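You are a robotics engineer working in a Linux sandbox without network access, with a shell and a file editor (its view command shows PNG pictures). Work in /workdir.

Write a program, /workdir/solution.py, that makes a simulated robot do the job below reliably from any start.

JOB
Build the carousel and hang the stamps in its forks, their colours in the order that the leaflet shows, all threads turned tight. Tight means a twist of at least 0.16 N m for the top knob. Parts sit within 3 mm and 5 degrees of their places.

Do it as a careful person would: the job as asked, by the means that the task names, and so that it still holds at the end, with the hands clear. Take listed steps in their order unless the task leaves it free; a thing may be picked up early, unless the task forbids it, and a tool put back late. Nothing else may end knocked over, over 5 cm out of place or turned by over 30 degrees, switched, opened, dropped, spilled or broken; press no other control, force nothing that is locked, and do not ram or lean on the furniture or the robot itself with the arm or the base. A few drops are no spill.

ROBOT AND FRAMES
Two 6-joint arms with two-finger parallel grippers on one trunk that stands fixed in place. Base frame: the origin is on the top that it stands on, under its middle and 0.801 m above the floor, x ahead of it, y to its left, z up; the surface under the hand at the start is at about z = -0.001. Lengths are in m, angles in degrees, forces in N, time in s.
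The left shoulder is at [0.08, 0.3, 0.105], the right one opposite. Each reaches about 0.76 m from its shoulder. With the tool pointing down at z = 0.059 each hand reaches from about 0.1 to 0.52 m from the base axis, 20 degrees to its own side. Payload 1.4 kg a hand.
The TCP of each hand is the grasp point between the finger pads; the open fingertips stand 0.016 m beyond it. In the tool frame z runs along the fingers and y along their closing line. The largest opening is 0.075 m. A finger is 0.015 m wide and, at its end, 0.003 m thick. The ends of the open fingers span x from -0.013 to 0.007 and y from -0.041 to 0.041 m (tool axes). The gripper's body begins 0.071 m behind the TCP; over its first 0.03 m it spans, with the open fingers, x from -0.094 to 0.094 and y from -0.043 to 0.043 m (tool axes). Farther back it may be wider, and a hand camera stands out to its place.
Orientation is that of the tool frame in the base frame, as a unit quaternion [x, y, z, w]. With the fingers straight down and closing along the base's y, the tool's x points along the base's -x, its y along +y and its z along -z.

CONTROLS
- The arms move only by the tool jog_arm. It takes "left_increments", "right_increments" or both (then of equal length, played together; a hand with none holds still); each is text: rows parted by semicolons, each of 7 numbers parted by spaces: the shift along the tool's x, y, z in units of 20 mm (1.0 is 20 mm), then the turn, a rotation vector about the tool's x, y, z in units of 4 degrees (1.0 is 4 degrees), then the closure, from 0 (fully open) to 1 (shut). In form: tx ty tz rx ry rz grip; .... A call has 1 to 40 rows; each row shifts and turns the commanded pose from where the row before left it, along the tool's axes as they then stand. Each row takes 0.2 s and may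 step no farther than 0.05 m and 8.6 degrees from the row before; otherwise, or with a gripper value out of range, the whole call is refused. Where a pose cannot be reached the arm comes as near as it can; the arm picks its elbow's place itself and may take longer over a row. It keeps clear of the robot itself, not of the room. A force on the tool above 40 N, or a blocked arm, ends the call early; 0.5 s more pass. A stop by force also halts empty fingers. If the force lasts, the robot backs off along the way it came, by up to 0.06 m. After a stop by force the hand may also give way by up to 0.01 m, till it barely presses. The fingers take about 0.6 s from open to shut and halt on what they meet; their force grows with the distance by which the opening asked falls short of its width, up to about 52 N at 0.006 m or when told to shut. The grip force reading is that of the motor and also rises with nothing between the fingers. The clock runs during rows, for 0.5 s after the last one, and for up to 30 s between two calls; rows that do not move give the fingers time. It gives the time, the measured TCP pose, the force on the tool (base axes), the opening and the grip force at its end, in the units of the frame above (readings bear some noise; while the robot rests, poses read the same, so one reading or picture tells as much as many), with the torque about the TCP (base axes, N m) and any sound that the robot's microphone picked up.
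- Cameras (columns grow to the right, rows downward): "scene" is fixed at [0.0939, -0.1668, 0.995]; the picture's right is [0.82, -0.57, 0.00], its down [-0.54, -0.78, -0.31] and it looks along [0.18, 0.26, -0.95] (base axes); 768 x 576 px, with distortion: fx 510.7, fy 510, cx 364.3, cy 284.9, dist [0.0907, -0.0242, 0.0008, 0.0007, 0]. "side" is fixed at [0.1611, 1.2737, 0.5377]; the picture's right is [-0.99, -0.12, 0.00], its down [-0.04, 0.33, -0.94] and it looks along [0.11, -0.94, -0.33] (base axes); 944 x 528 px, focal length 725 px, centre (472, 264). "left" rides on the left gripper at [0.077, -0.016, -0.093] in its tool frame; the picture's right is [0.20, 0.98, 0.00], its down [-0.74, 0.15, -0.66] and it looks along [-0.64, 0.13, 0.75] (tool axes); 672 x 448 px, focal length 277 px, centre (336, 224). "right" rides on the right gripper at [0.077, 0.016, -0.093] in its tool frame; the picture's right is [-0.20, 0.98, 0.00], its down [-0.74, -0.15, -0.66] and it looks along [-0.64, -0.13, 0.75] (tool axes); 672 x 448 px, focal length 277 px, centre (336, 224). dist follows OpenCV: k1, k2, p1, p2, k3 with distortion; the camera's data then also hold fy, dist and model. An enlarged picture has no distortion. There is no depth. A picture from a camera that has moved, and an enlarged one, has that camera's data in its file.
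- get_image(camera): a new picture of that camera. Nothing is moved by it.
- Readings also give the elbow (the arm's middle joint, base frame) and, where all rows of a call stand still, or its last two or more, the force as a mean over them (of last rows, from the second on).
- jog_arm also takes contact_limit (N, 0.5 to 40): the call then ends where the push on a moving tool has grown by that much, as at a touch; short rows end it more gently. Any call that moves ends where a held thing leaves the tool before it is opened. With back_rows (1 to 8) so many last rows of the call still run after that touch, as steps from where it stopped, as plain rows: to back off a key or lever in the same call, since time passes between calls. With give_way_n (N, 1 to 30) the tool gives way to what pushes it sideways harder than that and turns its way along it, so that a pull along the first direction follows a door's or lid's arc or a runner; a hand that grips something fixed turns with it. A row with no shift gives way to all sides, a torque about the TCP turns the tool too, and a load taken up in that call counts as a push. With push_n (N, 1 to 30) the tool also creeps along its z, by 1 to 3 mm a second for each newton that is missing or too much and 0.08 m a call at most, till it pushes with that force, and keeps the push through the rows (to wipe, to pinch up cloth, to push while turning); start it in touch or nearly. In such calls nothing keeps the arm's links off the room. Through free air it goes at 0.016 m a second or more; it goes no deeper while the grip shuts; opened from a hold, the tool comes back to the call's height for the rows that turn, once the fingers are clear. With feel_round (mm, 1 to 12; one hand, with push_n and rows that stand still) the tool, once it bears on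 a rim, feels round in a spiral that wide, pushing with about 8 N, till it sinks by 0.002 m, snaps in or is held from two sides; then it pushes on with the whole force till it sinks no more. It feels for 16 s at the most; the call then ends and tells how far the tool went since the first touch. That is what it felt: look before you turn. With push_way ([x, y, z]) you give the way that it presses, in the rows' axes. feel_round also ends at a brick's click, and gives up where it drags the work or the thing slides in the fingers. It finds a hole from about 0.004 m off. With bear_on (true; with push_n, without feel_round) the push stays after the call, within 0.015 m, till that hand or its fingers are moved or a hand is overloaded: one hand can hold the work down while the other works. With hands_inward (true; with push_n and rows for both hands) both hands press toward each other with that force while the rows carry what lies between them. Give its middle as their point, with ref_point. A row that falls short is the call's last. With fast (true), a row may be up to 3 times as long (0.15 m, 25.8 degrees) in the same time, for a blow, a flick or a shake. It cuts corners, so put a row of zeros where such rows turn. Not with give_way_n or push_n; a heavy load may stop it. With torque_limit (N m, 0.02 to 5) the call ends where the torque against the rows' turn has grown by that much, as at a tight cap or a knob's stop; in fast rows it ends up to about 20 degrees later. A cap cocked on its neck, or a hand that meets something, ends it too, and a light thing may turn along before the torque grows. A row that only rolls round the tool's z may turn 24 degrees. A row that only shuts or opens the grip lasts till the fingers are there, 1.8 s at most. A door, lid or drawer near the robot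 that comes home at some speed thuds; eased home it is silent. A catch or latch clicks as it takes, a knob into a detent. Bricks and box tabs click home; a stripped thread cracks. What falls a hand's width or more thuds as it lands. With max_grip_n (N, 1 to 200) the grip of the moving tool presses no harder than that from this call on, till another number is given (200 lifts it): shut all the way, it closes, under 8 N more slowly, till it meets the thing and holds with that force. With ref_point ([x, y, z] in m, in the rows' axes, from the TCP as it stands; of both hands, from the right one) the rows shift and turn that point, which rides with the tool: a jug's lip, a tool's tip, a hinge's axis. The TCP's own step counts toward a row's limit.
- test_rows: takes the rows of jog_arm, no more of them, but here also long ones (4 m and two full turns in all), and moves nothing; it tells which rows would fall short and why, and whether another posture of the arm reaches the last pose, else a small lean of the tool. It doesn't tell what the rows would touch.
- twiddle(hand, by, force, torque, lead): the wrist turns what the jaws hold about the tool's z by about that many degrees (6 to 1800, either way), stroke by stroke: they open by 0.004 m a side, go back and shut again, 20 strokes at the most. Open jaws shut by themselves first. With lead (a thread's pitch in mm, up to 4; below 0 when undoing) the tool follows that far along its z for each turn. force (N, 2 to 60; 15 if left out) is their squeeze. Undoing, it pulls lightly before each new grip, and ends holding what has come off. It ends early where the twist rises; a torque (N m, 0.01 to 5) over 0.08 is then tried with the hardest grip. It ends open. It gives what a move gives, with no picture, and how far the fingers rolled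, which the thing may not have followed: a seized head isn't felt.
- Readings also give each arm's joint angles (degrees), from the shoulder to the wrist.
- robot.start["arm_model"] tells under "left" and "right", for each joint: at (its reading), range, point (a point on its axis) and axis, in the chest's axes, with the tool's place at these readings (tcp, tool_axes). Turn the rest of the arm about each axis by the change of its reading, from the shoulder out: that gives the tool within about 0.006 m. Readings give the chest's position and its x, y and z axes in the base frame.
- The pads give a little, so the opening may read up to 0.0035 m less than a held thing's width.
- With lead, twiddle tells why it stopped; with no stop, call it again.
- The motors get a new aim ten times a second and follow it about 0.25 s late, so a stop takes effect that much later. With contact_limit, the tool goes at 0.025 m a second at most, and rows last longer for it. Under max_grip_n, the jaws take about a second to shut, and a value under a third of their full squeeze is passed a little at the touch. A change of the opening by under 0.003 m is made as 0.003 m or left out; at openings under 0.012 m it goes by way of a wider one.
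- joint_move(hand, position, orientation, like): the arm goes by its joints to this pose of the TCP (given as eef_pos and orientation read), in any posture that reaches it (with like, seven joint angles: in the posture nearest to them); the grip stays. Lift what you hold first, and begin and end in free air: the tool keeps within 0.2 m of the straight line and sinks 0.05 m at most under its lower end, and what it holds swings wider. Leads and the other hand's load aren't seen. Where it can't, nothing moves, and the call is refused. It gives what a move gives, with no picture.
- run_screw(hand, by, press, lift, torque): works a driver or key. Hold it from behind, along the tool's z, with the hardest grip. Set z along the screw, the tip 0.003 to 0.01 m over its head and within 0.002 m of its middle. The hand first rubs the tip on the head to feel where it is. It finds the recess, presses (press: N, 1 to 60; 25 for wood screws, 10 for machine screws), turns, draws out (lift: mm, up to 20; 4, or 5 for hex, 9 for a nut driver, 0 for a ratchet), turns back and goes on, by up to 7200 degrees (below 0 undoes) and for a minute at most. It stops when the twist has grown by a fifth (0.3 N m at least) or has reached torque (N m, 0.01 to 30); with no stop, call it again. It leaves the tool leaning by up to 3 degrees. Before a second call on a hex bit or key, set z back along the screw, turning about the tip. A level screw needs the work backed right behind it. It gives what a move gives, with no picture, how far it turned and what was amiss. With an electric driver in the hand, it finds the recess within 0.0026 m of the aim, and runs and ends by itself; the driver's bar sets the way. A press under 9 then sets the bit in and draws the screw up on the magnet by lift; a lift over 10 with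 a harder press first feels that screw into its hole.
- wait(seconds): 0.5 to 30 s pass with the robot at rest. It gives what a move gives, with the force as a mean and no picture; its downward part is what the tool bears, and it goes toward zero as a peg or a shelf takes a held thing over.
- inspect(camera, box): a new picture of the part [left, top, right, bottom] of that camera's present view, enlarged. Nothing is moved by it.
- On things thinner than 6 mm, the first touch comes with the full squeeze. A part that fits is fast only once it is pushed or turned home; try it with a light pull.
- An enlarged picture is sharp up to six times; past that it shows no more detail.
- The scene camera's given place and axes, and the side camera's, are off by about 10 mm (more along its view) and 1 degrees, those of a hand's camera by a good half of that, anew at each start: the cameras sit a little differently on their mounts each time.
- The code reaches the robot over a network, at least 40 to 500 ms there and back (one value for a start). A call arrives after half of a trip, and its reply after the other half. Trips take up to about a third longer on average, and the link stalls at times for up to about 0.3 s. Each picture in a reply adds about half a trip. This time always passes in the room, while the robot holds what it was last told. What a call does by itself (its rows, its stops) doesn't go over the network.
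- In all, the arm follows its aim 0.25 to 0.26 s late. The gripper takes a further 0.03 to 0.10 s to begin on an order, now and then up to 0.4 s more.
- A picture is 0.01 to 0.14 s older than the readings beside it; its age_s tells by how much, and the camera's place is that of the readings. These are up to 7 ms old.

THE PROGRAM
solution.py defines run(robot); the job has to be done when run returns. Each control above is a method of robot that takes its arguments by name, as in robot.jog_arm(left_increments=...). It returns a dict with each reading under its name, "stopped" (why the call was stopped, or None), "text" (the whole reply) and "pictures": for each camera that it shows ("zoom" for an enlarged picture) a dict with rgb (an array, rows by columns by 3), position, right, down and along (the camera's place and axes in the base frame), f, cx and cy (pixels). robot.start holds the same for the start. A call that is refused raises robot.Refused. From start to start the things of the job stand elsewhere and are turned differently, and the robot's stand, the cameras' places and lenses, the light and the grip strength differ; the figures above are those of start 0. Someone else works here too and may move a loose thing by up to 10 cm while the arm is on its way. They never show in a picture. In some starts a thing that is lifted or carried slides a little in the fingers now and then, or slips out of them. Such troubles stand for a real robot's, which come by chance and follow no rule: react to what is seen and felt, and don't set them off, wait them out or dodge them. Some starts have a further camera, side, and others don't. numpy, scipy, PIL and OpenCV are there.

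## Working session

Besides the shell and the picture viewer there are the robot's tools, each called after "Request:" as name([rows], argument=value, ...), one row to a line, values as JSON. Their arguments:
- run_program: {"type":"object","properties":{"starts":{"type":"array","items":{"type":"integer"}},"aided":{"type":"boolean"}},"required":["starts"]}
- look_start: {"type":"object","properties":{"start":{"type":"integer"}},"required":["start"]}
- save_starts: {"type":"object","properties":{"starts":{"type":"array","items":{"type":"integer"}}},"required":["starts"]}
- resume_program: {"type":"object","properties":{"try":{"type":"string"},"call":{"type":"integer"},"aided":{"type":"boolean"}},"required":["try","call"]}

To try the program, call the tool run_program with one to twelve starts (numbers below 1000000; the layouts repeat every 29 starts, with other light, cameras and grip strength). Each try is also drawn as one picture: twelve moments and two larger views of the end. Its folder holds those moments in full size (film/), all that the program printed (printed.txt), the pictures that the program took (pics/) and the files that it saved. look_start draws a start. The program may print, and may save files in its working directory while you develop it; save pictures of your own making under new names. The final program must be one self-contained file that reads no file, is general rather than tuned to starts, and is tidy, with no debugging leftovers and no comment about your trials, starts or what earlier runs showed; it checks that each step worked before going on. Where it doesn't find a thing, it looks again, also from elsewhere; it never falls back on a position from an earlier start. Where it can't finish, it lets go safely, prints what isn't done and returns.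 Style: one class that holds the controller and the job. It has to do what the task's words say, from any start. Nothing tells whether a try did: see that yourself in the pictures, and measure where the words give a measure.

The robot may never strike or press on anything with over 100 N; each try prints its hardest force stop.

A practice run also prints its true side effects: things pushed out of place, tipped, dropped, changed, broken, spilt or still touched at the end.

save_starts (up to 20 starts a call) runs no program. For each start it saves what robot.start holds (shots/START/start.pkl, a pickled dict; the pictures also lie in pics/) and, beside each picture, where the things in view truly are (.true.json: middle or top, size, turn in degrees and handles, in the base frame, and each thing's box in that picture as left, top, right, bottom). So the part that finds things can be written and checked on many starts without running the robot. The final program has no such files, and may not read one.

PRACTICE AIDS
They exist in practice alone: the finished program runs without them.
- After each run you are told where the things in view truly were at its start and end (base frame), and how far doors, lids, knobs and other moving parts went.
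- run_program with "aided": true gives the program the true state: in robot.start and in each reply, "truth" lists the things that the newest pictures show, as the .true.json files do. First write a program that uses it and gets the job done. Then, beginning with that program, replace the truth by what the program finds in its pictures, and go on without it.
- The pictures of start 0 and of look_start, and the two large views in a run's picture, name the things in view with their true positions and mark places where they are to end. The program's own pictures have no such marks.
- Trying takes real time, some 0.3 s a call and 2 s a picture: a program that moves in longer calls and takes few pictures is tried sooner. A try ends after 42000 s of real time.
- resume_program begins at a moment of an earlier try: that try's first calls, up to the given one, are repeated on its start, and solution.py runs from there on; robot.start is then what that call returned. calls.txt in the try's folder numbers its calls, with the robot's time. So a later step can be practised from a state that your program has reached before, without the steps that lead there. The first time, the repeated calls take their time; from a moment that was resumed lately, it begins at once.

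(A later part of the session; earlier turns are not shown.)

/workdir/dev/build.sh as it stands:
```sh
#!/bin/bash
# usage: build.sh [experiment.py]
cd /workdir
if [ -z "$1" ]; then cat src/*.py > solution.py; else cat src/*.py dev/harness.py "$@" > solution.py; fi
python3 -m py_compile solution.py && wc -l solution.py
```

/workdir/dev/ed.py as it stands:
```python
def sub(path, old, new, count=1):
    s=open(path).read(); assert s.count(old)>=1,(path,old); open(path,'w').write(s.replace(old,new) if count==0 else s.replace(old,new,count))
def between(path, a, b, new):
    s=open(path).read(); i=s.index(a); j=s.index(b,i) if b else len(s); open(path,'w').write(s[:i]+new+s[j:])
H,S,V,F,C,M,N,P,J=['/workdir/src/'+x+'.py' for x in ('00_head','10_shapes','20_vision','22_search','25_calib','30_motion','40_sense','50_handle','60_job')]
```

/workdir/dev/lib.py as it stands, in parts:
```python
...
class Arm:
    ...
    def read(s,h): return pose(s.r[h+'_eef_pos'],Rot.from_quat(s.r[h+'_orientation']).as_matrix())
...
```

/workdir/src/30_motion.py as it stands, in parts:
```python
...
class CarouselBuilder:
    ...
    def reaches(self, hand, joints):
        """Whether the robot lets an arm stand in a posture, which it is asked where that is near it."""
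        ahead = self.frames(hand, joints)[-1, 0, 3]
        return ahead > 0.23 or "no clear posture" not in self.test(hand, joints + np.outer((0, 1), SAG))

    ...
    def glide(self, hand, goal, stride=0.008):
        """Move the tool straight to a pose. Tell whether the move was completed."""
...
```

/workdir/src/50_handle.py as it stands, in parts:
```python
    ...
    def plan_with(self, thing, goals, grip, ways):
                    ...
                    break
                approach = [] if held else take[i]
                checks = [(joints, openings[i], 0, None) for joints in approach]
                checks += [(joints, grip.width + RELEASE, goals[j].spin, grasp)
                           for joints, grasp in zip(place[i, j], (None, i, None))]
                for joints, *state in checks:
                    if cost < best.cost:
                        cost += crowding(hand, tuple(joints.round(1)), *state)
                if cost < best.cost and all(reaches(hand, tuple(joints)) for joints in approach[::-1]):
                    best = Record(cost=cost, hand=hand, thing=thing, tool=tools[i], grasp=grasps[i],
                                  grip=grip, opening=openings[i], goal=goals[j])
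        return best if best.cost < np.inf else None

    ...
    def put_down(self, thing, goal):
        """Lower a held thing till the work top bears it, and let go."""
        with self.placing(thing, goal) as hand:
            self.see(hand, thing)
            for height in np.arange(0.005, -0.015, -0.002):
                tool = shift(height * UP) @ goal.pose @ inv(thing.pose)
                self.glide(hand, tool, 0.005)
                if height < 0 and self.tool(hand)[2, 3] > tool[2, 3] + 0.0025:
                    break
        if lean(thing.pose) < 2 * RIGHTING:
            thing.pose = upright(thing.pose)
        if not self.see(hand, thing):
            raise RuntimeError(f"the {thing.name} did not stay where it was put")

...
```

Request:
run_program(starts=[116,122,123,124,125])

```text
start 116: the program ran to its end; ended at 1835 s after 1195 calls; force stops 0; side effects: none; picture: runs/045_start116/film.png
truly, at the start (base frame, m): carousel foot middle [0.381, 0.091, 0.102], turned 78.0 degrees; spacer tube middle [0.21, -0.082, 0.041], turned -9.0 degrees; large wheel middle [0.338, -0.091, 0.016], turned -101.0 degrees; office stamp middle [0.386, 0.31, 0.041], turned -101.0 degrees; office stamp middle [0.455, 0.359, 0.041], turned 15.0 degrees; office stamp middle [0.413, 0.451, 0.041], turned -101.0 degrees; office stamp middle [0.372, 0.477, 0.041], turned 75.0 degrees; office stamp middle [0.338, 0.337, 0.041], turned 78.0 degrees; office stamp middle [0.372, 0.239, 0.041], turned -101.0 degrees; spacer tube middle [0.229, -0.22, 0.041], turned -63.0 degrees; small wheel middle [0.337, -0.251, 0.016], turned -101.0 degrees; office stamp middle [0.404, 0.384, 0.041], turned -59.0 degrees; office stamp middle [0.333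, 0.393, 0.041], turned -101.0 degrees; office stamp middle [0.435, 0.223, 0.041], turned -4.0 degrees; office stamp middle [0.443, 0.311, 0.041], turned -128.0 degrees; top knob middle [0.231, 0.126, 0.015], turned 153.0 degrees
truly, at the end (base frame, m): carousel foot middle [0.388, 0.093, 0.102], turned -19.0 degrees; spacer tube middle [0.387, 0.093, 0.055], turned -128.0 degrees; large wheel middle [0.387, 0.093, 0.098], turned -18.0 degrees; office stamp middle [0.401, 0.023, 0.078], turned 11.0 degrees; office stamp middle [0.455, 0.071, 0.078], turned -108.0 degrees; office stamp middle [0.441, 0.139, 0.078], turned 131.0 degrees; office stamp middle [0.373, 0.162, 0.078], turned 12.0 degrees; office stamp middle [0.32, 0.115, 0.078], turned 71.0 degrees; office stamp middle [0.333, 0.046, 0.078], turned -48.0 degrees; spacer tube middle [0.388, 0.093, 0.141], turned 175.0 degrees; small wheel middle [0.388, 0.093, 0.184], turned 9.0 degrees; office stamp middle [0.429, 0.099, 0.164], turned 101.0 degrees; office stamp middle [0.381, 0.135, 0.164], turned -172.0 degrees; office stamp middle [0.346, 0.086, 0.164], turned 99.0 degrees; office stamp middle [0.395, 0.053, 0.164], turned 8.0 degrees; top knob middle [0.388, 0.093, 0.21], turned 97.0 degrees

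start 122: the program ran to its end; ended at 2105 s after 1517 calls; force stops 0; side effects: none; picture: runs/045_start122/film.png
truly, at the start (base frame, m): carousel foot middle [0.304, 0.118, 0.097], turned -85.0 degrees; spacer tube middle [0.16, -0.096, 0.036], turned -29.0 degrees; large wheel middle [0.289, -0.057, 0.011], turned -90.0 degrees; office stamp middle [0.275, 0.343, 0.036], turned -60.0 degrees; office stamp middle [0.334, 0.454, 0.036], turned 134.0 degrees; office stamp middle [0.242, 0.49, 0.036], turned 41.0 degrees; office stamp middle [0.195, 0.49, 0.036], turned -90.0 degrees; office stamp middle [0.339, 0.348, 0.036], turned 19.0 degrees; office stamp middle [0.261, 0.273, 0.036], turned -90.0 degrees; spacer tube middle [0.219, -0.192, 0.036], turned 53.0 degrees; small wheel middle [0.318, -0.214, 0.011], turned -90.0 degrees; office stamp middle [0.265, 0.402, 0.036], turned -164.0 degrees; office stamp middle [0.203, 0.439, 0.036], turned -154.0 degrees; office stamp middle [0.363, 0.188, 0.006], turned -142.0 degrees; office stamp middle [0.214, 0.359, 0.036], turned 111.0 degrees; top knob middle [0.16, 0.196, 0.011], turned -54.0 degrees
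truly, at the end (base frame, m): carousel foot middle [0.309, 0.12, 0.097], turned -126.0 degrees; spacer tube middle [0.309, 0.12, 0.05], turned -31.0 degrees; large wheel middle [0.309, 0.12, 0.093], turned 70.0 degrees; office stamp middle [0.355, 0.064, 0.073], turned 40.0 degrees; office stamp middle [0.38, 0.132, 0.073], turned -81.0 degrees; office stamp middle [0.333, 0.187, 0.073], turned 160.0 degrees; office stamp middle [0.264, 0.175, 0.073], turned -141.0 degrees; office stamp middle [0.239, 0.107, 0.073], turned 100.0 degrees; office stamp middle [0.284, 0.051, 0.073], turned -20.0 degrees; spacer tube middle [0.308, 0.12, 0.136], turned 85.0 degrees; small wheel middle [0.308, 0.12, 0.179], turned -34.0 degrees; office stamp middle [0.274, 0.142, 0.159], turned -123.0 degrees; office stamp middle [0.285, 0.085, 0.159], turned 145.0 degrees; office stamp middle [0.344, 0.096, 0.159], turned 55.0 degrees; office stamp middle [0.33, 0.154, 0.159], turned -34.0 degrees; top knob middle [0.309, 0.12, 0.205], turned -16.0 degrees

start 123: the program ran to its end; ended at 2287 s after 1470 calls; force stops 0; side effects: none; picture: runs/045_start123/film.png
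truly, at the start (base frame, m): carousel foot middle [0.278, 0.178, 0.096], turned -7.0 degrees; spacer tube middle [0.113, 0.065, 0.026], turned 104.0 degrees; large wheel middle [0.31, -0.031, 0.009], turned -8.0 degrees; office stamp middle [0.305, 0.362, 0.034], turned 98.0 degrees; office stamp middle [0.324, 0.434, 0.034], turned -96.0 degrees; office stamp middle [0.281, 0.517, 0.034], turned -94.0 degrees; office stamp middle [0.233, 0.531, 0.034], turned -94.0 degrees; office stamp middle [0.221, 0.387, 0.034], turned 110.0 degrees; office stamp middle [0.168, 0.558, 0.026], turned 62.0 degrees; spacer tube middle [0.158, -0.199, 0.034], turned -95.0 degrees; small wheel middle [0.286, -0.208, 0.009], turned -97.0 degrees; office stamp middle [0.349, 0.512, 0.034], turned -94.0 degrees; office stamp middle [0.208, 0.449, 0.034], turned -94.0 degrees; office stamp middle [0.406, 0.295, 0.004], turned -89.0 degrees; office stamp middle [0.276, 0.445, 0.034], turned -94.0 degrees; top knob middle [0.13, 0.189, 0.009], turned 174.0 degrees
truly, at the end (base frame, m): carousel foot middle [0.282, 0.187, 0.096], turned -95.0 degrees; spacer tube middle [0.282, 0.187, 0.048], turned -13.0 degrees; large wheel middle [0.283, 0.187, 0.091], turned -169.0 degrees; office stamp middle [0.329, 0.133, 0.071], turned -139.0 degrees; office stamp middle [0.353, 0.2, 0.071], turned 101.0 degrees; office stamp middle [0.306, 0.254, 0.071], turned 161.0 degrees; office stamp middle [0.236, 0.241, 0.071], turned -139.0 degrees; office stamp middle [0.213, 0.173, 0.071], turned 102.0 degrees; office stamp middle [0.26, 0.119, 0.071], turned -19.0 degrees; spacer tube middle [0.282, 0.187, 0.134], turned -144.0 degrees; small wheel middle [0.282, 0.187, 0.177], turned 82.0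 degrees; office stamp middle [0.287, 0.227, 0.157], turned 171.0 degrees; office stamp middle [0.243, 0.192, 0.157], turned -98.0 degrees; office stamp middle [0.276, 0.148, 0.157], turned -9.0 degrees; office stamp middle [0.323, 0.182, 0.157], turned 81.0 degrees; top knob middle [0.282, 0.187, 0.203], turned 51.0 degrees

start 124: the program ran to its end; ended at 1666 s after 1933 calls; force stops 0; side effects: none; picture: runs/045_start124/film.png
truly, at the start (base frame, m): carousel foot middle [0.306, -0.026, 0.098], turned -96.0 degrees; spacer tube middle [0.139, -0.358, 0.003], turned 96.0 degrees; large wheel middle [0.319, -0.211, 0.011], turned -94.0 degrees; office stamp middle [0.346, 0.212, 0.036], turned -14.0 degrees; office stamp middle [0.388, 0.259, 0.036], turned -94.0 degrees; office stamp middle [0.33, 0.308, 0.036], turned -180.0 degrees; office stamp middle [0.263, 0.351, 0.036], turned -160.0 degrees; office stamp middle [0.259, 0.214, 0.036], turned 128.0 degrees; office stamp middle [0.401, 0.108, 0.036], turned 153.0 degrees; spacer tube middle [0.213, -0.394, 0.036], turned 122.0 degrees; small wheel middle [0.364, -0.394, 0.011], turned -14.0 degrees; office stamp middle [0.391, 0.309, 0.036], turned -28.0 degrees; office stamp middle [0.262, 0.283, 0.036], turned 98.0 degrees; office stamp middle [0.243, 0.125, 0.036], turned -94.0 degrees; office stamp middle [0.32, 0.264, 0.036], turned -94.0 degrees; top knob middle [0.197, -0.162, 0.019], turned 30.0 degrees
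truly, at the end (base frame, m): carousel foot middle [0.305, -0.018, 0.098], turned -147.0 degrees; spacer tube middle [0.305, -0.019, 0.05], turned -117.0 degrees; large wheel middle [0.305, -0.018, 0.093], turned 20.0 degrees; office stamp middle [0.236, -0.042, 0.073], turned 110.0 degrees; office stamp middle [0.291, -0.089, 0.073], turned -10.0 degrees; office stamp middle [0.358, -0.065, 0.073], turned -131.0 degrees; office stamp middle [0.371, 0.006, 0.073], turned 110.0 degrees; office stamp middle [0.316, 0.052, 0.073], turned -10.0 degrees; office stamp middle [0.247, 0.028, 0.073], turned -130.0 degrees; spacer tube middle [0.304, -0.019, 0.136], turned 179.0 degrees; small wheel middle [0.305, -0.018, 0.179], turned -174.0 degrees; office stamp middle [0.347, -0.015, 0.159], turned 96.0 degrees; office stamp middle [0.301, 0.022, 0.159], turned 6.0 degrees; office stamp middle [0.265, -0.022, 0.159], turned -83.0 degrees; office stamp middle [0.308, -0.059, 0.159], turned 3.0 degrees; top knob middle [0.305, -0.018, 0.205], turned 21.0 degrees

start 125: the program ran to its end; ended at 1873 s after 1312 calls; force stops 0; side effects: none; picture: runs/045_start125/film.png
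truly, at the start (base frame, m): carousel foot middle [0.321, 0.129, 0.102], turned -45.0 degrees; spacer tube middle [0.155, -0.083, 0.032], turned 43.0 degrees; large wheel middle [0.302, -0.063, 0.015], turned -93.0 degrees; office stamp middle [0.312, 0.346, 0.04], turned 147.0 degrees; office stamp middle [0.346, 0.421, 0.04], turned 164.0 degrees; office stamp middle [0.303, 0.483, 0.04], turned -93.0 degrees; office stamp middle [0.234, 0.502, 0.04], turned -47.0 degrees; office stamp middle [0.227, 0.343, 0.04], turned -93.0 degrees; office stamp middle [0.291, 0.268, 0.04], turned -93.0 degrees; spacer tube middle [0.225, -0.231, 0.04], turned -93.0 degrees; small wheel middle [0.323, -0.222, 0.015], turned -93.0 degrees; office stamp middle [0.371, 0.48, 0.04], turned -93.0 degrees; office stamp middle [0.37, 0.368, 0.04], turned -32.0 degrees; office stamp middle [0.223, 0.272, 0.04], turned -93.0 degrees; office stamp middle [0.299, 0.411, 0.04], turned -93.0 degrees; top knob middle [0.182, 0.15, 0.015], turned 176.0 degrees
truly, at the end (base frame, m): carousel foot middle [0.322, 0.125, 0.102], turned -75.0 degrees; spacer tube middle [0.322, 0.125, 0.054], turned 43.0 degrees; large wheel middle [0.322, 0.125, 0.097], turned 49.0 degrees; office stamp middle [0.392, 0.111, 0.077], turned -102.0 degrees; office stamp middle [0.368, 0.179, 0.077], turned -40.0 degrees; office stamp middle [0.299, 0.192, 0.077], turned -161.0 degrees; office stamp middle [0.252, 0.138, 0.077], turned -100.0 degrees; office stamp middle [0.276, 0.07, 0.077], turned -41.0 degrees; office stamp middle [0.345, 0.057, 0.077], turned 19.0 degrees; spacer tube middle [0.322, 0.125, 0.14], turned -133.0 degrees; small wheel middle [0.322, 0.126, 0.183], turned 73.0 degrees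; office stamp middle [0.361, 0.114, 0.163], turned 75.0 degrees; office stamp middle [0.333, 0.166, 0.163], turned 164.0 degrees; office stamp middle [0.284, 0.138, 0.163], turned -107.0 degrees; office stamp middle [0.309, 0.088, 0.163], turned -16.0 degrees; top knob middle [0.322, 0.125, 0.209], turned 108.0 degrees
```

```bash
cd /workdir && dev/S $(ls runs | tail -1 | cut -c1-3)
```

```text
== runs/045_start116
  tub:r4 lar:l4 bla:l2 blu:l2 gre:l5 red:l6 ~90blu:l9 yel:l3 ~60blu:r8 ora:l4 tub:r3 sma:l3 kno:l1 whi:l2 pin:l3 ~-90whi:l10 pur:l3 ~-90pur:l10 tea:l5 
  <1184> The carousel is built and filled.
   END n1195 t1835 c213 377 MB
== runs/045_start122
  tea:r22 PUT@181 stop@185(short : row 6 (row 6: the arm would meet the robot's body; short by 0.003 m and 0.) stop@186(short : row 1 (row 1: the arm would meet the robot's body; short by 0.004 m and 0.) stop@187(short : row 1 (row 1: the arm would meet the robot's body; short by 0.004 m and 0.) stop@188(short : row 1 (row 1: the arm would meet the robot's body; short by 0.004 m and 0.) 
  <191> Looking again: the teal stamp did not stay where it was put.
   tea:r25 
  <245> Looking again: the teal stamp is not where it was.
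   tea:r25 PUT@310 tub:l4 lar:l4 red:l2 bla:l2 ora:l5 blu:l7 ~90bla:l9 gre:l4 ~90bla:r10 yel:l4 tub:r3 sma:r2 kno:l4 tea:r3 pur:l3 whi:l8 ~90whi:l15 pin:l8 (shows orange stamp None [0.75]) tea:r15 
  <1506> The carousel is built and filled.
   END n1517 t2105 c235 412 MB
== runs/045_start123
  tea:l22 PUT@252 tea:r19 
  <286> Looking again: the teal stamp is not where it was.
   tea:r18 PUT@341 tub:r1 lar:l5 red:l2 bla:l4 blu:l6 ora:l7 ~-90red:l10 yel:l4 ~-90yel:l10 stop@781(short : row 20 (row 20: the arm would meet the robot's body; short by 0.003 m and ) gre:l4 tub:l1 sma:l2 kno:r8 pin:l3 whi:l4 ~-60whi:l10 ~-60whi:l14 pur:l3 tea:r4 
  <1459> The carousel is built and filled.
   END n1470 t2287 c246 412 MB
== runs/045_start124
  tub:r22 
  <414> Looking again: the hand met something on its way to the tube.
   tub:r24 PUT@754 tub:l10 
  <846> Looking again: the hand met something on its way to the tube.
   tub:l13 PUT@942 tub:l4 lar:l5 ora:l2 red:l3 yel:l6 ~90red:l8 blu:l4 bla:l4 ~60bla:l8 gre:l4 tub:r2 sma:r0 kno:r2 pin:l2 whi:l7 ~60pin:l8 tea:l3 ~90pin:r11 pur:l2 (shows green stamp None [0.68]) (shows blue stamp None [0.74]) (shows blue stamp None [0.74]) 
  <1920> The carousel is built and filled.
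   END n1933 t1666 c289 439 MB
== runs/045_start125
  foo:l4 tub:l4 lar:l4 bla:l2 blu:l5 gre:l5 red:l6 ~90blu:l9 yel:l3 ~60blu:r8 ora:l4 tub:r5 sma:r2 kno:l2 whi:l2 pin:l6 ~-60whi:l8 pur:l2 ~-90pur:l12 ~-30pin:r7 tea:l4 
  <1299> The carousel is built and filled.
   END n1312 t1873 c219 407 MB
```

```bash
cd /workdir && dev/R 045_start122 150 330; echo; dev/R 045_start123 215 350; echo; dev/R 045_start124 380 960 | head -80
```

```text
[170 t222 c31] PICK teal stamp right cost 22.2 grip 60/16 pick 91/40 place 168/57 [378. 159. 18.] [160. 100. 8.] 0
[175 t242 c32] see teal stamp [0.74] [0.4 3.9 -0.1 -0. -0.1 0.3]
[177 t245 c33] see teal stamp [0.71] [-0.5 -1.2 0.8 0.3 -0.1 -0.5]
[181 t252 c33] see teal stamp [0.75] [2.1 0.1 0.4 0.5 -0.3 2.3]
[181 t252 c33] PUT DOWN teal stamp [160. 100. 8.] 0
[184 t262 c34] see teal stamp [0.78] [-0.3 0.9 -0.2 0.2 0.1 -0.9]
[185 t265 c34] STOPPED short : row 6 (row 6: the arm would meet the robot's body; short by 0.003 m and 0.0 degrees)
[186 t266 c34] STOPPED short : row 1 (row 1: the arm would meet the robot's body; short by 0.004 m and 0.0 degrees)
[187 t267 c34] STOPPED short : row 1 (row 1: the arm would meet the robot's body; short by 0.004 m and 0.0 degrees)
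[188 t268 c34] STOPPED short : row 1 (row 1: the arm would meet the robot's body; short by 0.004 m and 0.0 degrees)
[191 t271 c34] see teal stamp [0.13] [0. 0. 0. 0. 0. 0.]
Looking again: the teal stamp did not stay where it was put.
[237 t309 c46] PICK teal stamp right cost 25.4 grip 56/16 pick -52/23 place 8/69 [236. 75. 19.] [340. -340. 8.] 0
[242 t329 c46] see teal stamp [0.81] [0.1 1.4 -0.6 0.8 -0.5 -0.]
[245 t333 c46] see teal stamp [0.09] [0. 0. 0. 0. 0. 0.]
Looking again: the teal stamp is not where it was.
[300 t370 c57] PICK teal stamp right cost 25.3 grip 60/16 pick 111/40 place 109/57 [207. 109. 18.] [340. -340. 8.] 0
[304 t391 c57] see teal stamp [0.71] [-0.2 3.6 -0.5 -0. -0.4 -0.2]
[306 t394 c57] see teal stamp [0.74] [1.2 -1.2 0.7 0.5 0.1 -0.4]
[310 t400 c57] see teal stamp [0.76] [0.7 1.6 1. 0.4 -0. 1.9]
[310 t400 c57] PUT DOWN teal stamp [340. -340. 8.] 0
[313 t405 c58] see teal stamp [0.74] [0.6 -0.3 -0.1 -0.1 0.7 -0.6]
[326 t422 c58] see teal stamp [0.73] [-2.2 0.2 2.1 0.2 -0.5 -0.1]

[239 t234 c41] PICK teal stamp left cost 21.7 grip 10/16 pick 1/40 place -99/40 [378. 294. 17.] [185. -66. 18.] 0
[243 t298 c41] see teal stamp [0.7] [1.8 1.3 -0.2 -0.3 -0.4 0.5]
[245 t301 c41] see teal stamp [0.64] [1.9 1. -0.7 0.7 -0.7 0.1]
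[252 t312 c41] see teal stamp [0.84] [2.6 0.4 0.7 -0.3 -0.8 -1.2]
[252 t312 c41] PUT DOWN teal stamp [185. -66. 18.] 88
[255 t320 c42] see teal stamp [0.81] [-0.4 -0.6 0.7 -0.1 0. 0.]
[264 t333 c42] see teal stamp [0.79] [3. 0. 1.1 -0.2 0.7 0.6]
[280 t348 c44] PICK teal stamp right cost 19.4 grip 60/16 pick 93/32 place -119/56 [180. -132. 27.] [340. -400. 8.] 0
[284 t364 c44] see teal stamp [0.76] [-1.5 4.6 -1. -0.1 0. -0.1]
[286 t367 c44] see teal stamp [0.25] [0. 0. 0. 0. 0. 0.]
Looking again: the teal stamp is not where it was.
[330 t409 c54] PICK teal stamp right cost 17.5 grip 60/16 pick -69/27 place 81/63 [196. -76. 19.] [400. 100. 8.] 0
[334 t427 c55] see teal stamp [0.76] [0.6 1.9 3.9 -0.2 -0.7 -0.4]
[336 t430 c55] see teal stamp [0.76] [0.1 0.3 1.6 -0.8 0.2 0.5]
[341 t438 c55] see teal stamp [0.78] [-1.3 0.4 -0.6 -0.2 -0.6 -2.8]
[341 t438 c55] PUT DOWN teal stamp [400. 100. 8.] 0
[344 t446 c55] see teal stamp [0.71] [0.3 -0.2 -0.8 -1.7 0.2 -0.]

[408 t152 c62] PICK tube right cost 22.1 grip 57/16 pick 29/0 place 69/0 [172. -358. 21.] [136. -64. 17.] 0
[412 t211 c62] see tube [0.85] [-0.4 -0.7 -3.6 -0. -0.5 0.4]
[414 t214 c62] see tube [0.86] [1.5 -0.1 -1.8 0.1 -0.2 0.1]
Looking again: the hand met something on its way to the tube.
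[741 t238 c102] PICK tube right cost 24.5 grip 57/16 pick 29/14 place 49/14 [173. -357. 21.] [129. -94. 17.] 0
[745 t295 c103] see tube [0.89] [-1.3 -0.8 -0.9 -0.1 1.9 0.3]
[747 t298 c103] see tube [0.9] [0.7 0.6 -1. -0.2 1.1 -0.]
[754 t304 c103] see tube [0.92] [2.4 -10.3 -1.8 1.3 -0.8 24.4]
[754 t304 c103] PUT DOWN tube [169. -113. 17.] 90
[757 t309 c103] see tube [0.83] [-0.3 -0.1 -0.1 0.1 0. 0.1]
[769 t321 c104] see tube [0.87] [1.6 -0.4 0.2 0.9 0.8 -0.5]
[839 t333 c105] PICK tube left cost 9.9 grip 57/16 pick -75/40 place 150/49 [155. -53. 15.] [220. 460. 8.] 0
[844 t346 c105] see tube [0.77] [-1.6 -3.7 -1.7 -2.2 0.5 -0.3]
[846 t349 c105] see tube [0.85] [-0.1 -0.6 0.8 0.6 -0.2 0.1]
Looking again: the hand met something on its way to the tube.
[929 t381 c115] PICK tube left cost 12.6 grip 57/16 pick -75/32 place 160/58 [154. -54. 17.] [220. 460. 8.] 0
[933 t394 c116] see tube [0.8] [-0.3 -1.3 -1.4 -0.5 -0.2 0.4]
[935 t396 c116] see tube [0.83] [-1.2 -0.4 -0.2 0.4 -0.4 -0.2]
[942 t403 c116] see tube [0.9] [0.2 -0.7 -0.8 0.4 0.1 -0.2]
[942 t403 c116] PUT DOWN tube [220. 460. 8.] 0
[945 t412 c117] see tube [0.84] [0.7 -0.1 -1.1 0.2 -1.4 -0.1]
[958 t425 c117] see tube [0.84] [-1.2 -0.3 1. -0. 0.3 0.1]
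```

```bash
cd /workdir && cat dev/mont.py; ls runs/045_start122/ov | head -20; ls runs/045_start123/ov | head -20
```

```text
import sys, cv2, numpy as np
def mont(paths, out, cols=3, w=640, labels=None):
    ims=[]
    for i,p in enumerate(paths):
        im=cv2.imread(p) if isinstance(p,str) else p
        if im is None: continue
        h=int(im.shape[0]*w/im.shape[1]); im=cv2.resize(im,(w,h),interpolation=cv2.INTER_AREA if w<im.shape[1] else cv2.INTER_CUBIC)
        lab=labels[i] if labels else (p[-34:] if isinstance(p,str) else str(i))
        cv2.putText(im,lab,(3,14),0,0.45,(0,0,0),3);cv2.putText(im,lab,(3,14),0,0.45,(0,255,255),1)
        ims.append(im)
    H=max(i.shape[0] for i in ims)
    rows=(len(ims)+cols-1)//cols
    M=np.zeros((rows*H,cols*w,3),np.uint8)
    for i,im in enumerate(ims):
        M[i//cols*H:i//cols*H+im.shape[0],i%cols*w:(i%cols+1)*w]=im
    cv2.imwrite(out,M)
if __name__=="__main__":
    mont(sys.argv[4:],sys.argv[1],int(sys.argv[2]),int(sys.argv[3]))
0128_scene_carousel.jpg
0175_right_teal_stamp.jpg
0177_right_teal_stamp.jpg
0181_right_teal_stamp.jpg
0184_right_teal_stamp.jpg
0191_right_teal_stamp.jpg
0196_scene_carousel.jpg
0242_right_teal_stamp.jpg
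0245_right_teal_stamp.jpg
0250_scene_carousel.jpg
0304_right_teal_stamp.jpg
0306_right_teal_stamp.jpg
0310_right_teal_stamp.jpg
0313_right_teal_stamp.jpg
0326_right_teal_stamp.jpg
0439_left_tube.jpg
0441_left_tube.jpg
0447_left_tube.jpg
0453_left_tube.jpg
0454_right_tube.jpg
0127_scene_carousel.jpg
0243_left_teal_stamp.jpg
0245_left_teal_stamp.jpg
0252_left_teal_stamp.jpg
0255_left_teal_stamp.jpg
0264_left_teal_stamp.jpg
0284_right_teal_stamp.jpg
0286_right_teal_stamp.jpg
0291_scene_carousel.jpg
0334_right_teal_stamp.jpg
0336_right_teal_stamp.jpg
0341_right_teal_stamp.jpg
0344_right_teal_stamp.jpg
0357_right_teal_stamp.jpg
0416_right_tube.jpg
0420_right_tube.jpg
0425_right_tube.jpg
0431_right_tube.jpg
0432_left_tube.jpg
0436_right_tube.jpg
```

```bash
cd /workdir && a=runs/045_start122/ov; b=runs/045_start123/ov; python3 dev/mont.py dev/m1.png 3 520 $a/0184* $a/0191* $a/0242* $a/0245* $b/0284* $b/0286*
```

```text
(no output)
```

View /workdir/dev/m1.png

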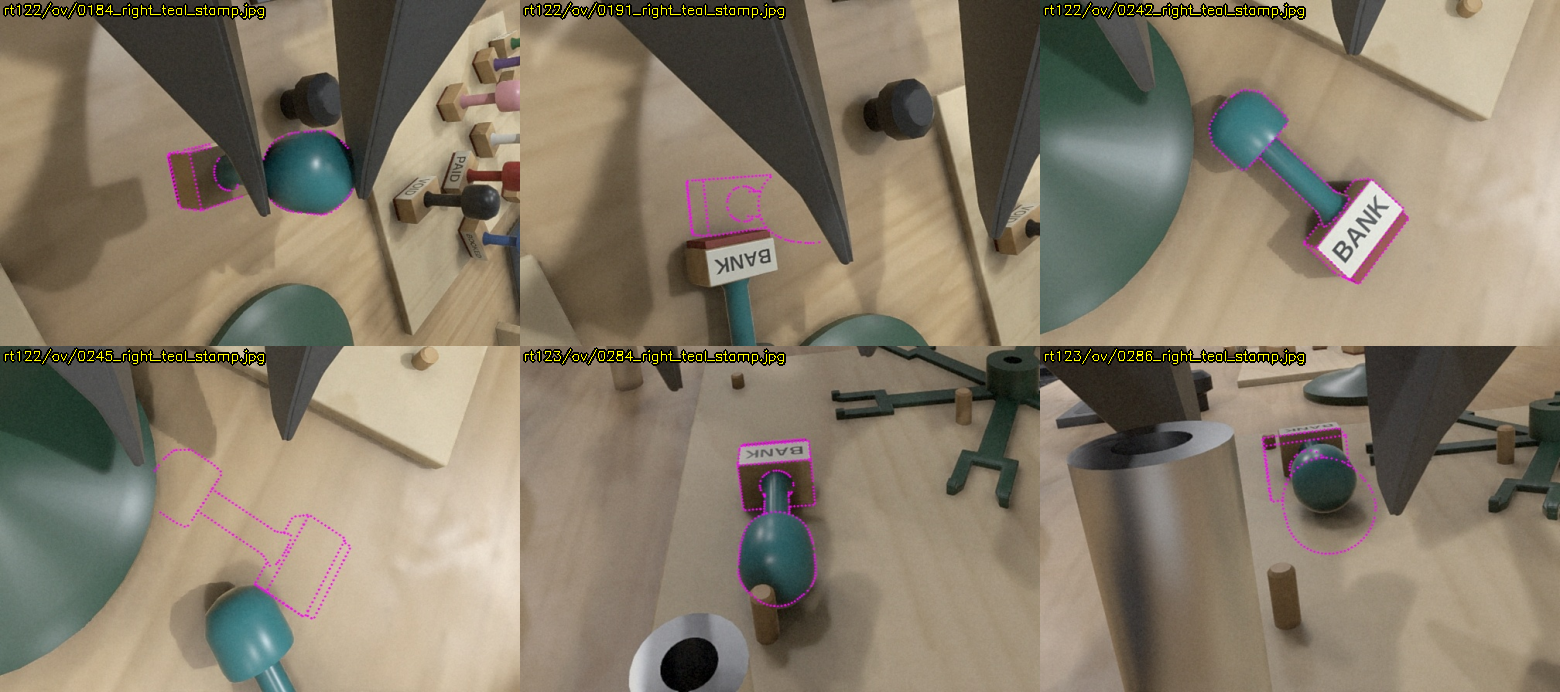

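```bash
cd /workdir && cat > /tmp/e.py <<'EOF'
exec(open('dev/ed.py').read())
sub(P, """                if cost < best.cost and all(reaches(hand, tuple(joints)) for joints in approach[::-1]):
""", """                lowest_first = [*approach[::-1], place[i, j, 0]]
                if cost < best.cost and all(reaches(hand, tuple(joints)) for joints in lowest_first):
""")
sub(P, """                self.glide(hand, tool, 0.005)
                if height < 0""", """                if not self.glide(hand, tool, 0.005):
                    raise RuntimeError(f"the {hand} arm cannot get down to the work top")
                if height < 0""")
EOF
python3 /tmp/e.py; grep -n "lowest_first" src/*.py; grep -n "^18[4-9] " runs/045_start122/replies.txt | cut -c1-420; grep -c test_rows runs/045_start12*/replies.txt; grep -n "^18[23] " runs/045_start122/replies.txt | cut -c1-300
```

```text
src/50_handle.py:86:                lowest_first = [*approach[::-1], place[i, j, 0]]
src/50_handle.py:87:                if cost < best.cost and all(reaches(hand, tuple(joints)) for joints in lowest_first):
97:185 jog_arm {'right_increments': 7} time_s: 264.7 | left_eef_pos: [-0.2418, 0.6386, 0.2211] | left_orientation: [0.882, -0.391, -0.238, -0.111] | left_contact_force: [4.2, -4.3, -4.5] | left_torque: [0.08, 0.05, -0.03] | left_width: 0.0461 | left_grasp_force: 0.0 | left_joint angles: [-131.9, 27.9, 0.0, 49.4, 72.1, 89.6, 0.4] | left_elbow: [-0.0358, 0.407, 0.3379] | right_eef_pos: [0.1468, 0.1014, 0.0902] | right_
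98:186 jog_arm {'right_increments': 2} time_s: 265.7 | left_eef_pos: [-0.2418, 0.6386, 0.2211] | left_orientation: [0.882, -0.391, -0.238, -0.111] | left_contact_force: [3.6, -3.8, -4.3] | left_torque: [0.05, 0.04, -0.01] | left_width: 0.0461 | left_grasp_force: 0.1 | left_joint angles: [-131.9, 27.9, 0.0, 49.4, 72.1, 89.6, 0.4] | left_elbow: [-0.0358, 0.407, 0.3379] | right_eef_pos: [0.1464, 0.1014, 0.0905] | right_
99:187 jog_arm {'right_increments': 3} time_s: 266.8 | left_eef_pos: [-0.2418, 0.6386, 0.2211] | left_orientation: [0.882, -0.391, -0.238, -0.111] | left_contact_force: [3.4, -4.7, -3.3] | left_torque: [0.09, 0.07, -0.05] | left_width: 0.0461 | left_grasp_force: 0.1 | left_joint angles: [-131.9, 27.9, 0.0, 49.4, 72.1, 89.6, 0.4] | left_elbow: [-0.0358, 0.407, 0.3379] | right_eef_pos: [0.1464, 0.1014, 0.0905] | right_
100:188 jog_arm {'right_increments': 3} time_s: 267.9 | left_eef_pos: [-0.2418, 0.6386, 0.2211] | left_orientation: [0.882, -0.391, -0.238, -0.111] | left_contact_force: [3.6, -4.4, -3.6] | left_torque: [0.04, 0.03, -0.03] | left_width: 0.0461 | left_grasp_force: 0.1 | left_joint angles: [-131.9, 27.9, 0.0, 49.4, 72.1, 89.6, 0.4] | left_elbow: [-0.0358, 0.407, 0.3379] | right_eef_pos: [0.1464, 0.1014, 0.0905] | right
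101:189 jog_arm {'right_increments': 1} time_s: 269.1 | left_eef_pos: [-0.2418, 0.6386, 0.2211] | left_orientation: [0.882, -0.391, -0.238, -0.111] | left_contact_force: [4.4, -4.5, -4.1] | left_mean force: [3.82, -4.48, -4.02] | left_torque: [0.02, 0.01, -0.05] | left_width: 0.0461 | left_grasp_force: 0.0 | left_joint angles: [-131.9, 27.9, 0.0, 49.4, 72.1, 89.6, 0.4] | left_elbow: [-0.0358, 0.407, 0.3379] | right_e
runs/045_start122/replies.txt:392
runs/045_start123/replies.txt:367
runs/045_start124/replies.txt:807
runs/045_start125/replies.txt:214
95:182 test_rows every row is in reach
96:183 jog_arm {'right_increments': 36} time_s: 261.9 | left_eef_pos: [-0.2418, 0.6386, 0.2211] | left_orientation: [0.882, -0.391, -0.238, -0.111] | left_contact_force: [3.8, -4.9, -4.4] | left_torque: [0.05, 0.01, -0.04] | left_width: 0.0461 | left_grasp_force: 0.0 | left_joint angles: [-131.9, 27
```

```bash
cd /workdir && cat dev/FT; dev/FT 045_start124 right 410 422; dev/FT 045_start124 left 843 854; a=runs/045_start124/ov; python3 dev/mont.py dev/m1.png 3 520 $a/0414* $a/0747* $a/0754* $a/0846* $a/0935* $a/0942*
```

```text
#!/bin/bash
# FT run hand from to
awk -v a=$3 -v b=$4 '$1>=a && $1<=b && $2!="test_rows"' /workdir/runs/$1/replies.txt | sed -E "s/^([0-9]+) .*time_s: ([0-9.]+).*$2_eef_pos: (\[[^]]*\]).*$2_contact_force: (\[[^]]*\]).*$2_torque: (\[[^]]*\]) \| $2_width: ([0-9.]+).*$2_joint angles: (\[[^]]*\]).*/\1 t\2 \3 F\4 T\5 w\6 \7/"
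411 t211.1 [0.1668, -0.3539, 0.1035] F[2.0, -0.9, 1.7] T[0.05, -0.01, -0.02] w0.0409 [-14.8, -24.5, 0.0, 128.9, 78.6, 88.6, -41.4]
413 t213.7 [0.1608, -0.351, 0.0391] F[1.1, -1.3, 2.7] T[0.04, 0.02, 0.0] w0.0409 [-13.6, -23.5, 0.0, 143.3, 63.6, 89.0, -41.2]
415 t215.2 [0.1592, -0.3514, 0.017] F[2.0, 2.3, 22.7] T[-0.34, -0.68, 0.23] w0.0406 [-13.7, -21.0, 0.0, 147.3, 57.7, 89.2, -41.0]
416 t216.6 [0.1626, -0.3525, 0.0335] F[0.7, 1.5, -1.8] T[0.04, -0.04, -0.03] w0.0409 [-13.9, -22.4, 0.0, 144.0, 61.7, 89.1, -41.0]
417 t219.4 [0.164, -0.353, 0.0932] F[-0.3, -0.6, -2.8] T[-0.02, -0.04, -0.02] w0.0409 [-14.0, -24.9, 0.0, 131.6, 76.6, 89.1, -41.4]
419 t225.5 [-0.2409, -0.636, 0.2148] F[0.8, 0.9, 0.0] T[0.06, -0.02, 0.0] w0.046 [-131.9, 26.8, 0.0, 52.5, 70.6, 89.7, -0.3]
843 t346.5 [0.1554, -0.0228, 0.0905] F[0.0, 0.4, 3.2] T[0.11, 0.03, -0.05] w0.034 [72.2, -8.1, 0.0, 124.9, 26.5, 86.6, -2.2]
845 t349.1 [0.1501, -0.0276, 0.0212] F[0.8, -0.4, 2.4] T[0.06, 0.07, -0.03] w0.034 [73.5, -1.1, 0.0, 135.6, 8.9, 87.4, -1.4]
847 t350.9 [0.1517, -0.0397, 0.0045] F[-2.3, 11.3, 9.4] T[-0.14, 0.15, -0.12] w0.0339 [73.9, 3.9, 0.0, 134.7, 5.1, 87.6, -1.2]
848 t351.6 [0.152, -0.0395, 0.004] F[-2.9, 13.9, 16.4] T[-0.22, 0.23, -0.14] w0.0338 [73.8, 4.1, 0.0, 134.4, 5.4, 87.6, -1.2]
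849 t352.4 [0.152, -0.0395, 0.0032] F[-3.1, 14.7, 23.1] T[-0.2, 0.23, -0.23] w0.0338 [73.8, 4.5, 0.0, 134.1, 5.9, 87.4, -1.1]
850 t353.8 [0.1507, -0.0361, 0.0202] F[2.4, -4.8, -0.3] T[-0.07, -0.02, -0.01] w0.034 [73.8, 0.1, 0.0, 135.4, 6.6, 87.4, -1.1]
851 t356.6 [0.1512, -0.0332, 0.0786] F[0.3, -0.3, -2.3] T[-0.1, 0.03, -0.01] w0.034 [73.5, -6.1, 0.0, 126.5, 22.0, 87.2, -1.3]
853 t365.3 [-0.2097, 0.6587, 0.2018] F[4.9, -7.8, -6.4] T[0.06, 0.02, -0.01] w0.046 [-126.9, 25.5, 0.0, 57.6, 67.7, 90.1, -0.3]
854 t366.1 [-0.2416, 0.6346, 0.2038] F[5.4, -4.7, -4.9] T[0.02, -0.02, -0.05] w0.046 [-131.8, 26.1, 0.0, 56.2, 68.4, 90.5, -0.4]
```

View /workdir/dev/m1.png

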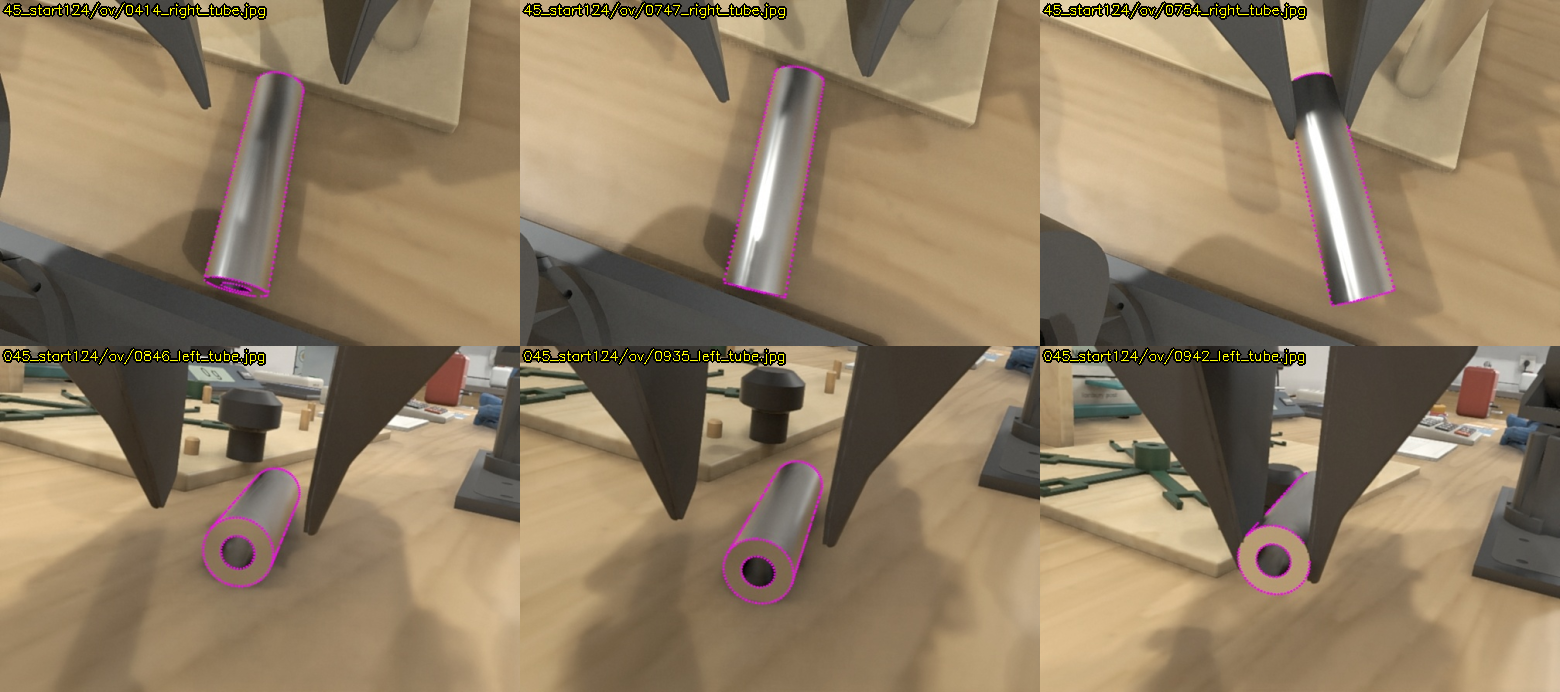

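```bash
cd /workdir && awk 'length>104 {print FILENAME": "FNR": "length}' src/*.py; dev/build.sh && cp -r src dev/src_046 && cat > dev/judge.py <<'EOF'
"""usage: judge.py < text with 'truly, at the end' lines"""
import sys,re,numpy as np
def wrap(a,p): return (a+p/2)%p-p/2
for l in sys.stdin:
    it=re.findall(r'([a-z ]+) middle \[([^\]]*)\], turned (\S+)',l)
    if len(it)<10: continue
    P=np.array([[float(x) for x in p.split(',')] for _,p,_ in it])*1000; Yw=[float(y) for *_,y in it]
    if len(it)!=16: print('only',len(it)); continue
    D=P-P[0]; want=[0,-47,-4]+[-24]*6+[39,82]+[62]*4+[107.5]
    print('dz',np.round(D[:,2]-want).astype(int),'axis',np.round(np.hypot(*D[[1,2,9,10,15],:2].T)))
    for w,idx,R,per in((2,range(3,9),72,60),(10,range(11,15),41,90)):
        d=P[list(idx)]-P[w]; b=np.degrees(np.arctan2(d[:,1],d[:,0]))
        print('   r',np.round(np.hypot(d[:,0],d[:,1])-R,1),'steps',np.round(wrap(np.diff(b),360)),'yaw',[round(wrap(Yw[i]-Yw[w]-90,per)) for i in idx])
EOF
```

```text
2523 solution.py
```

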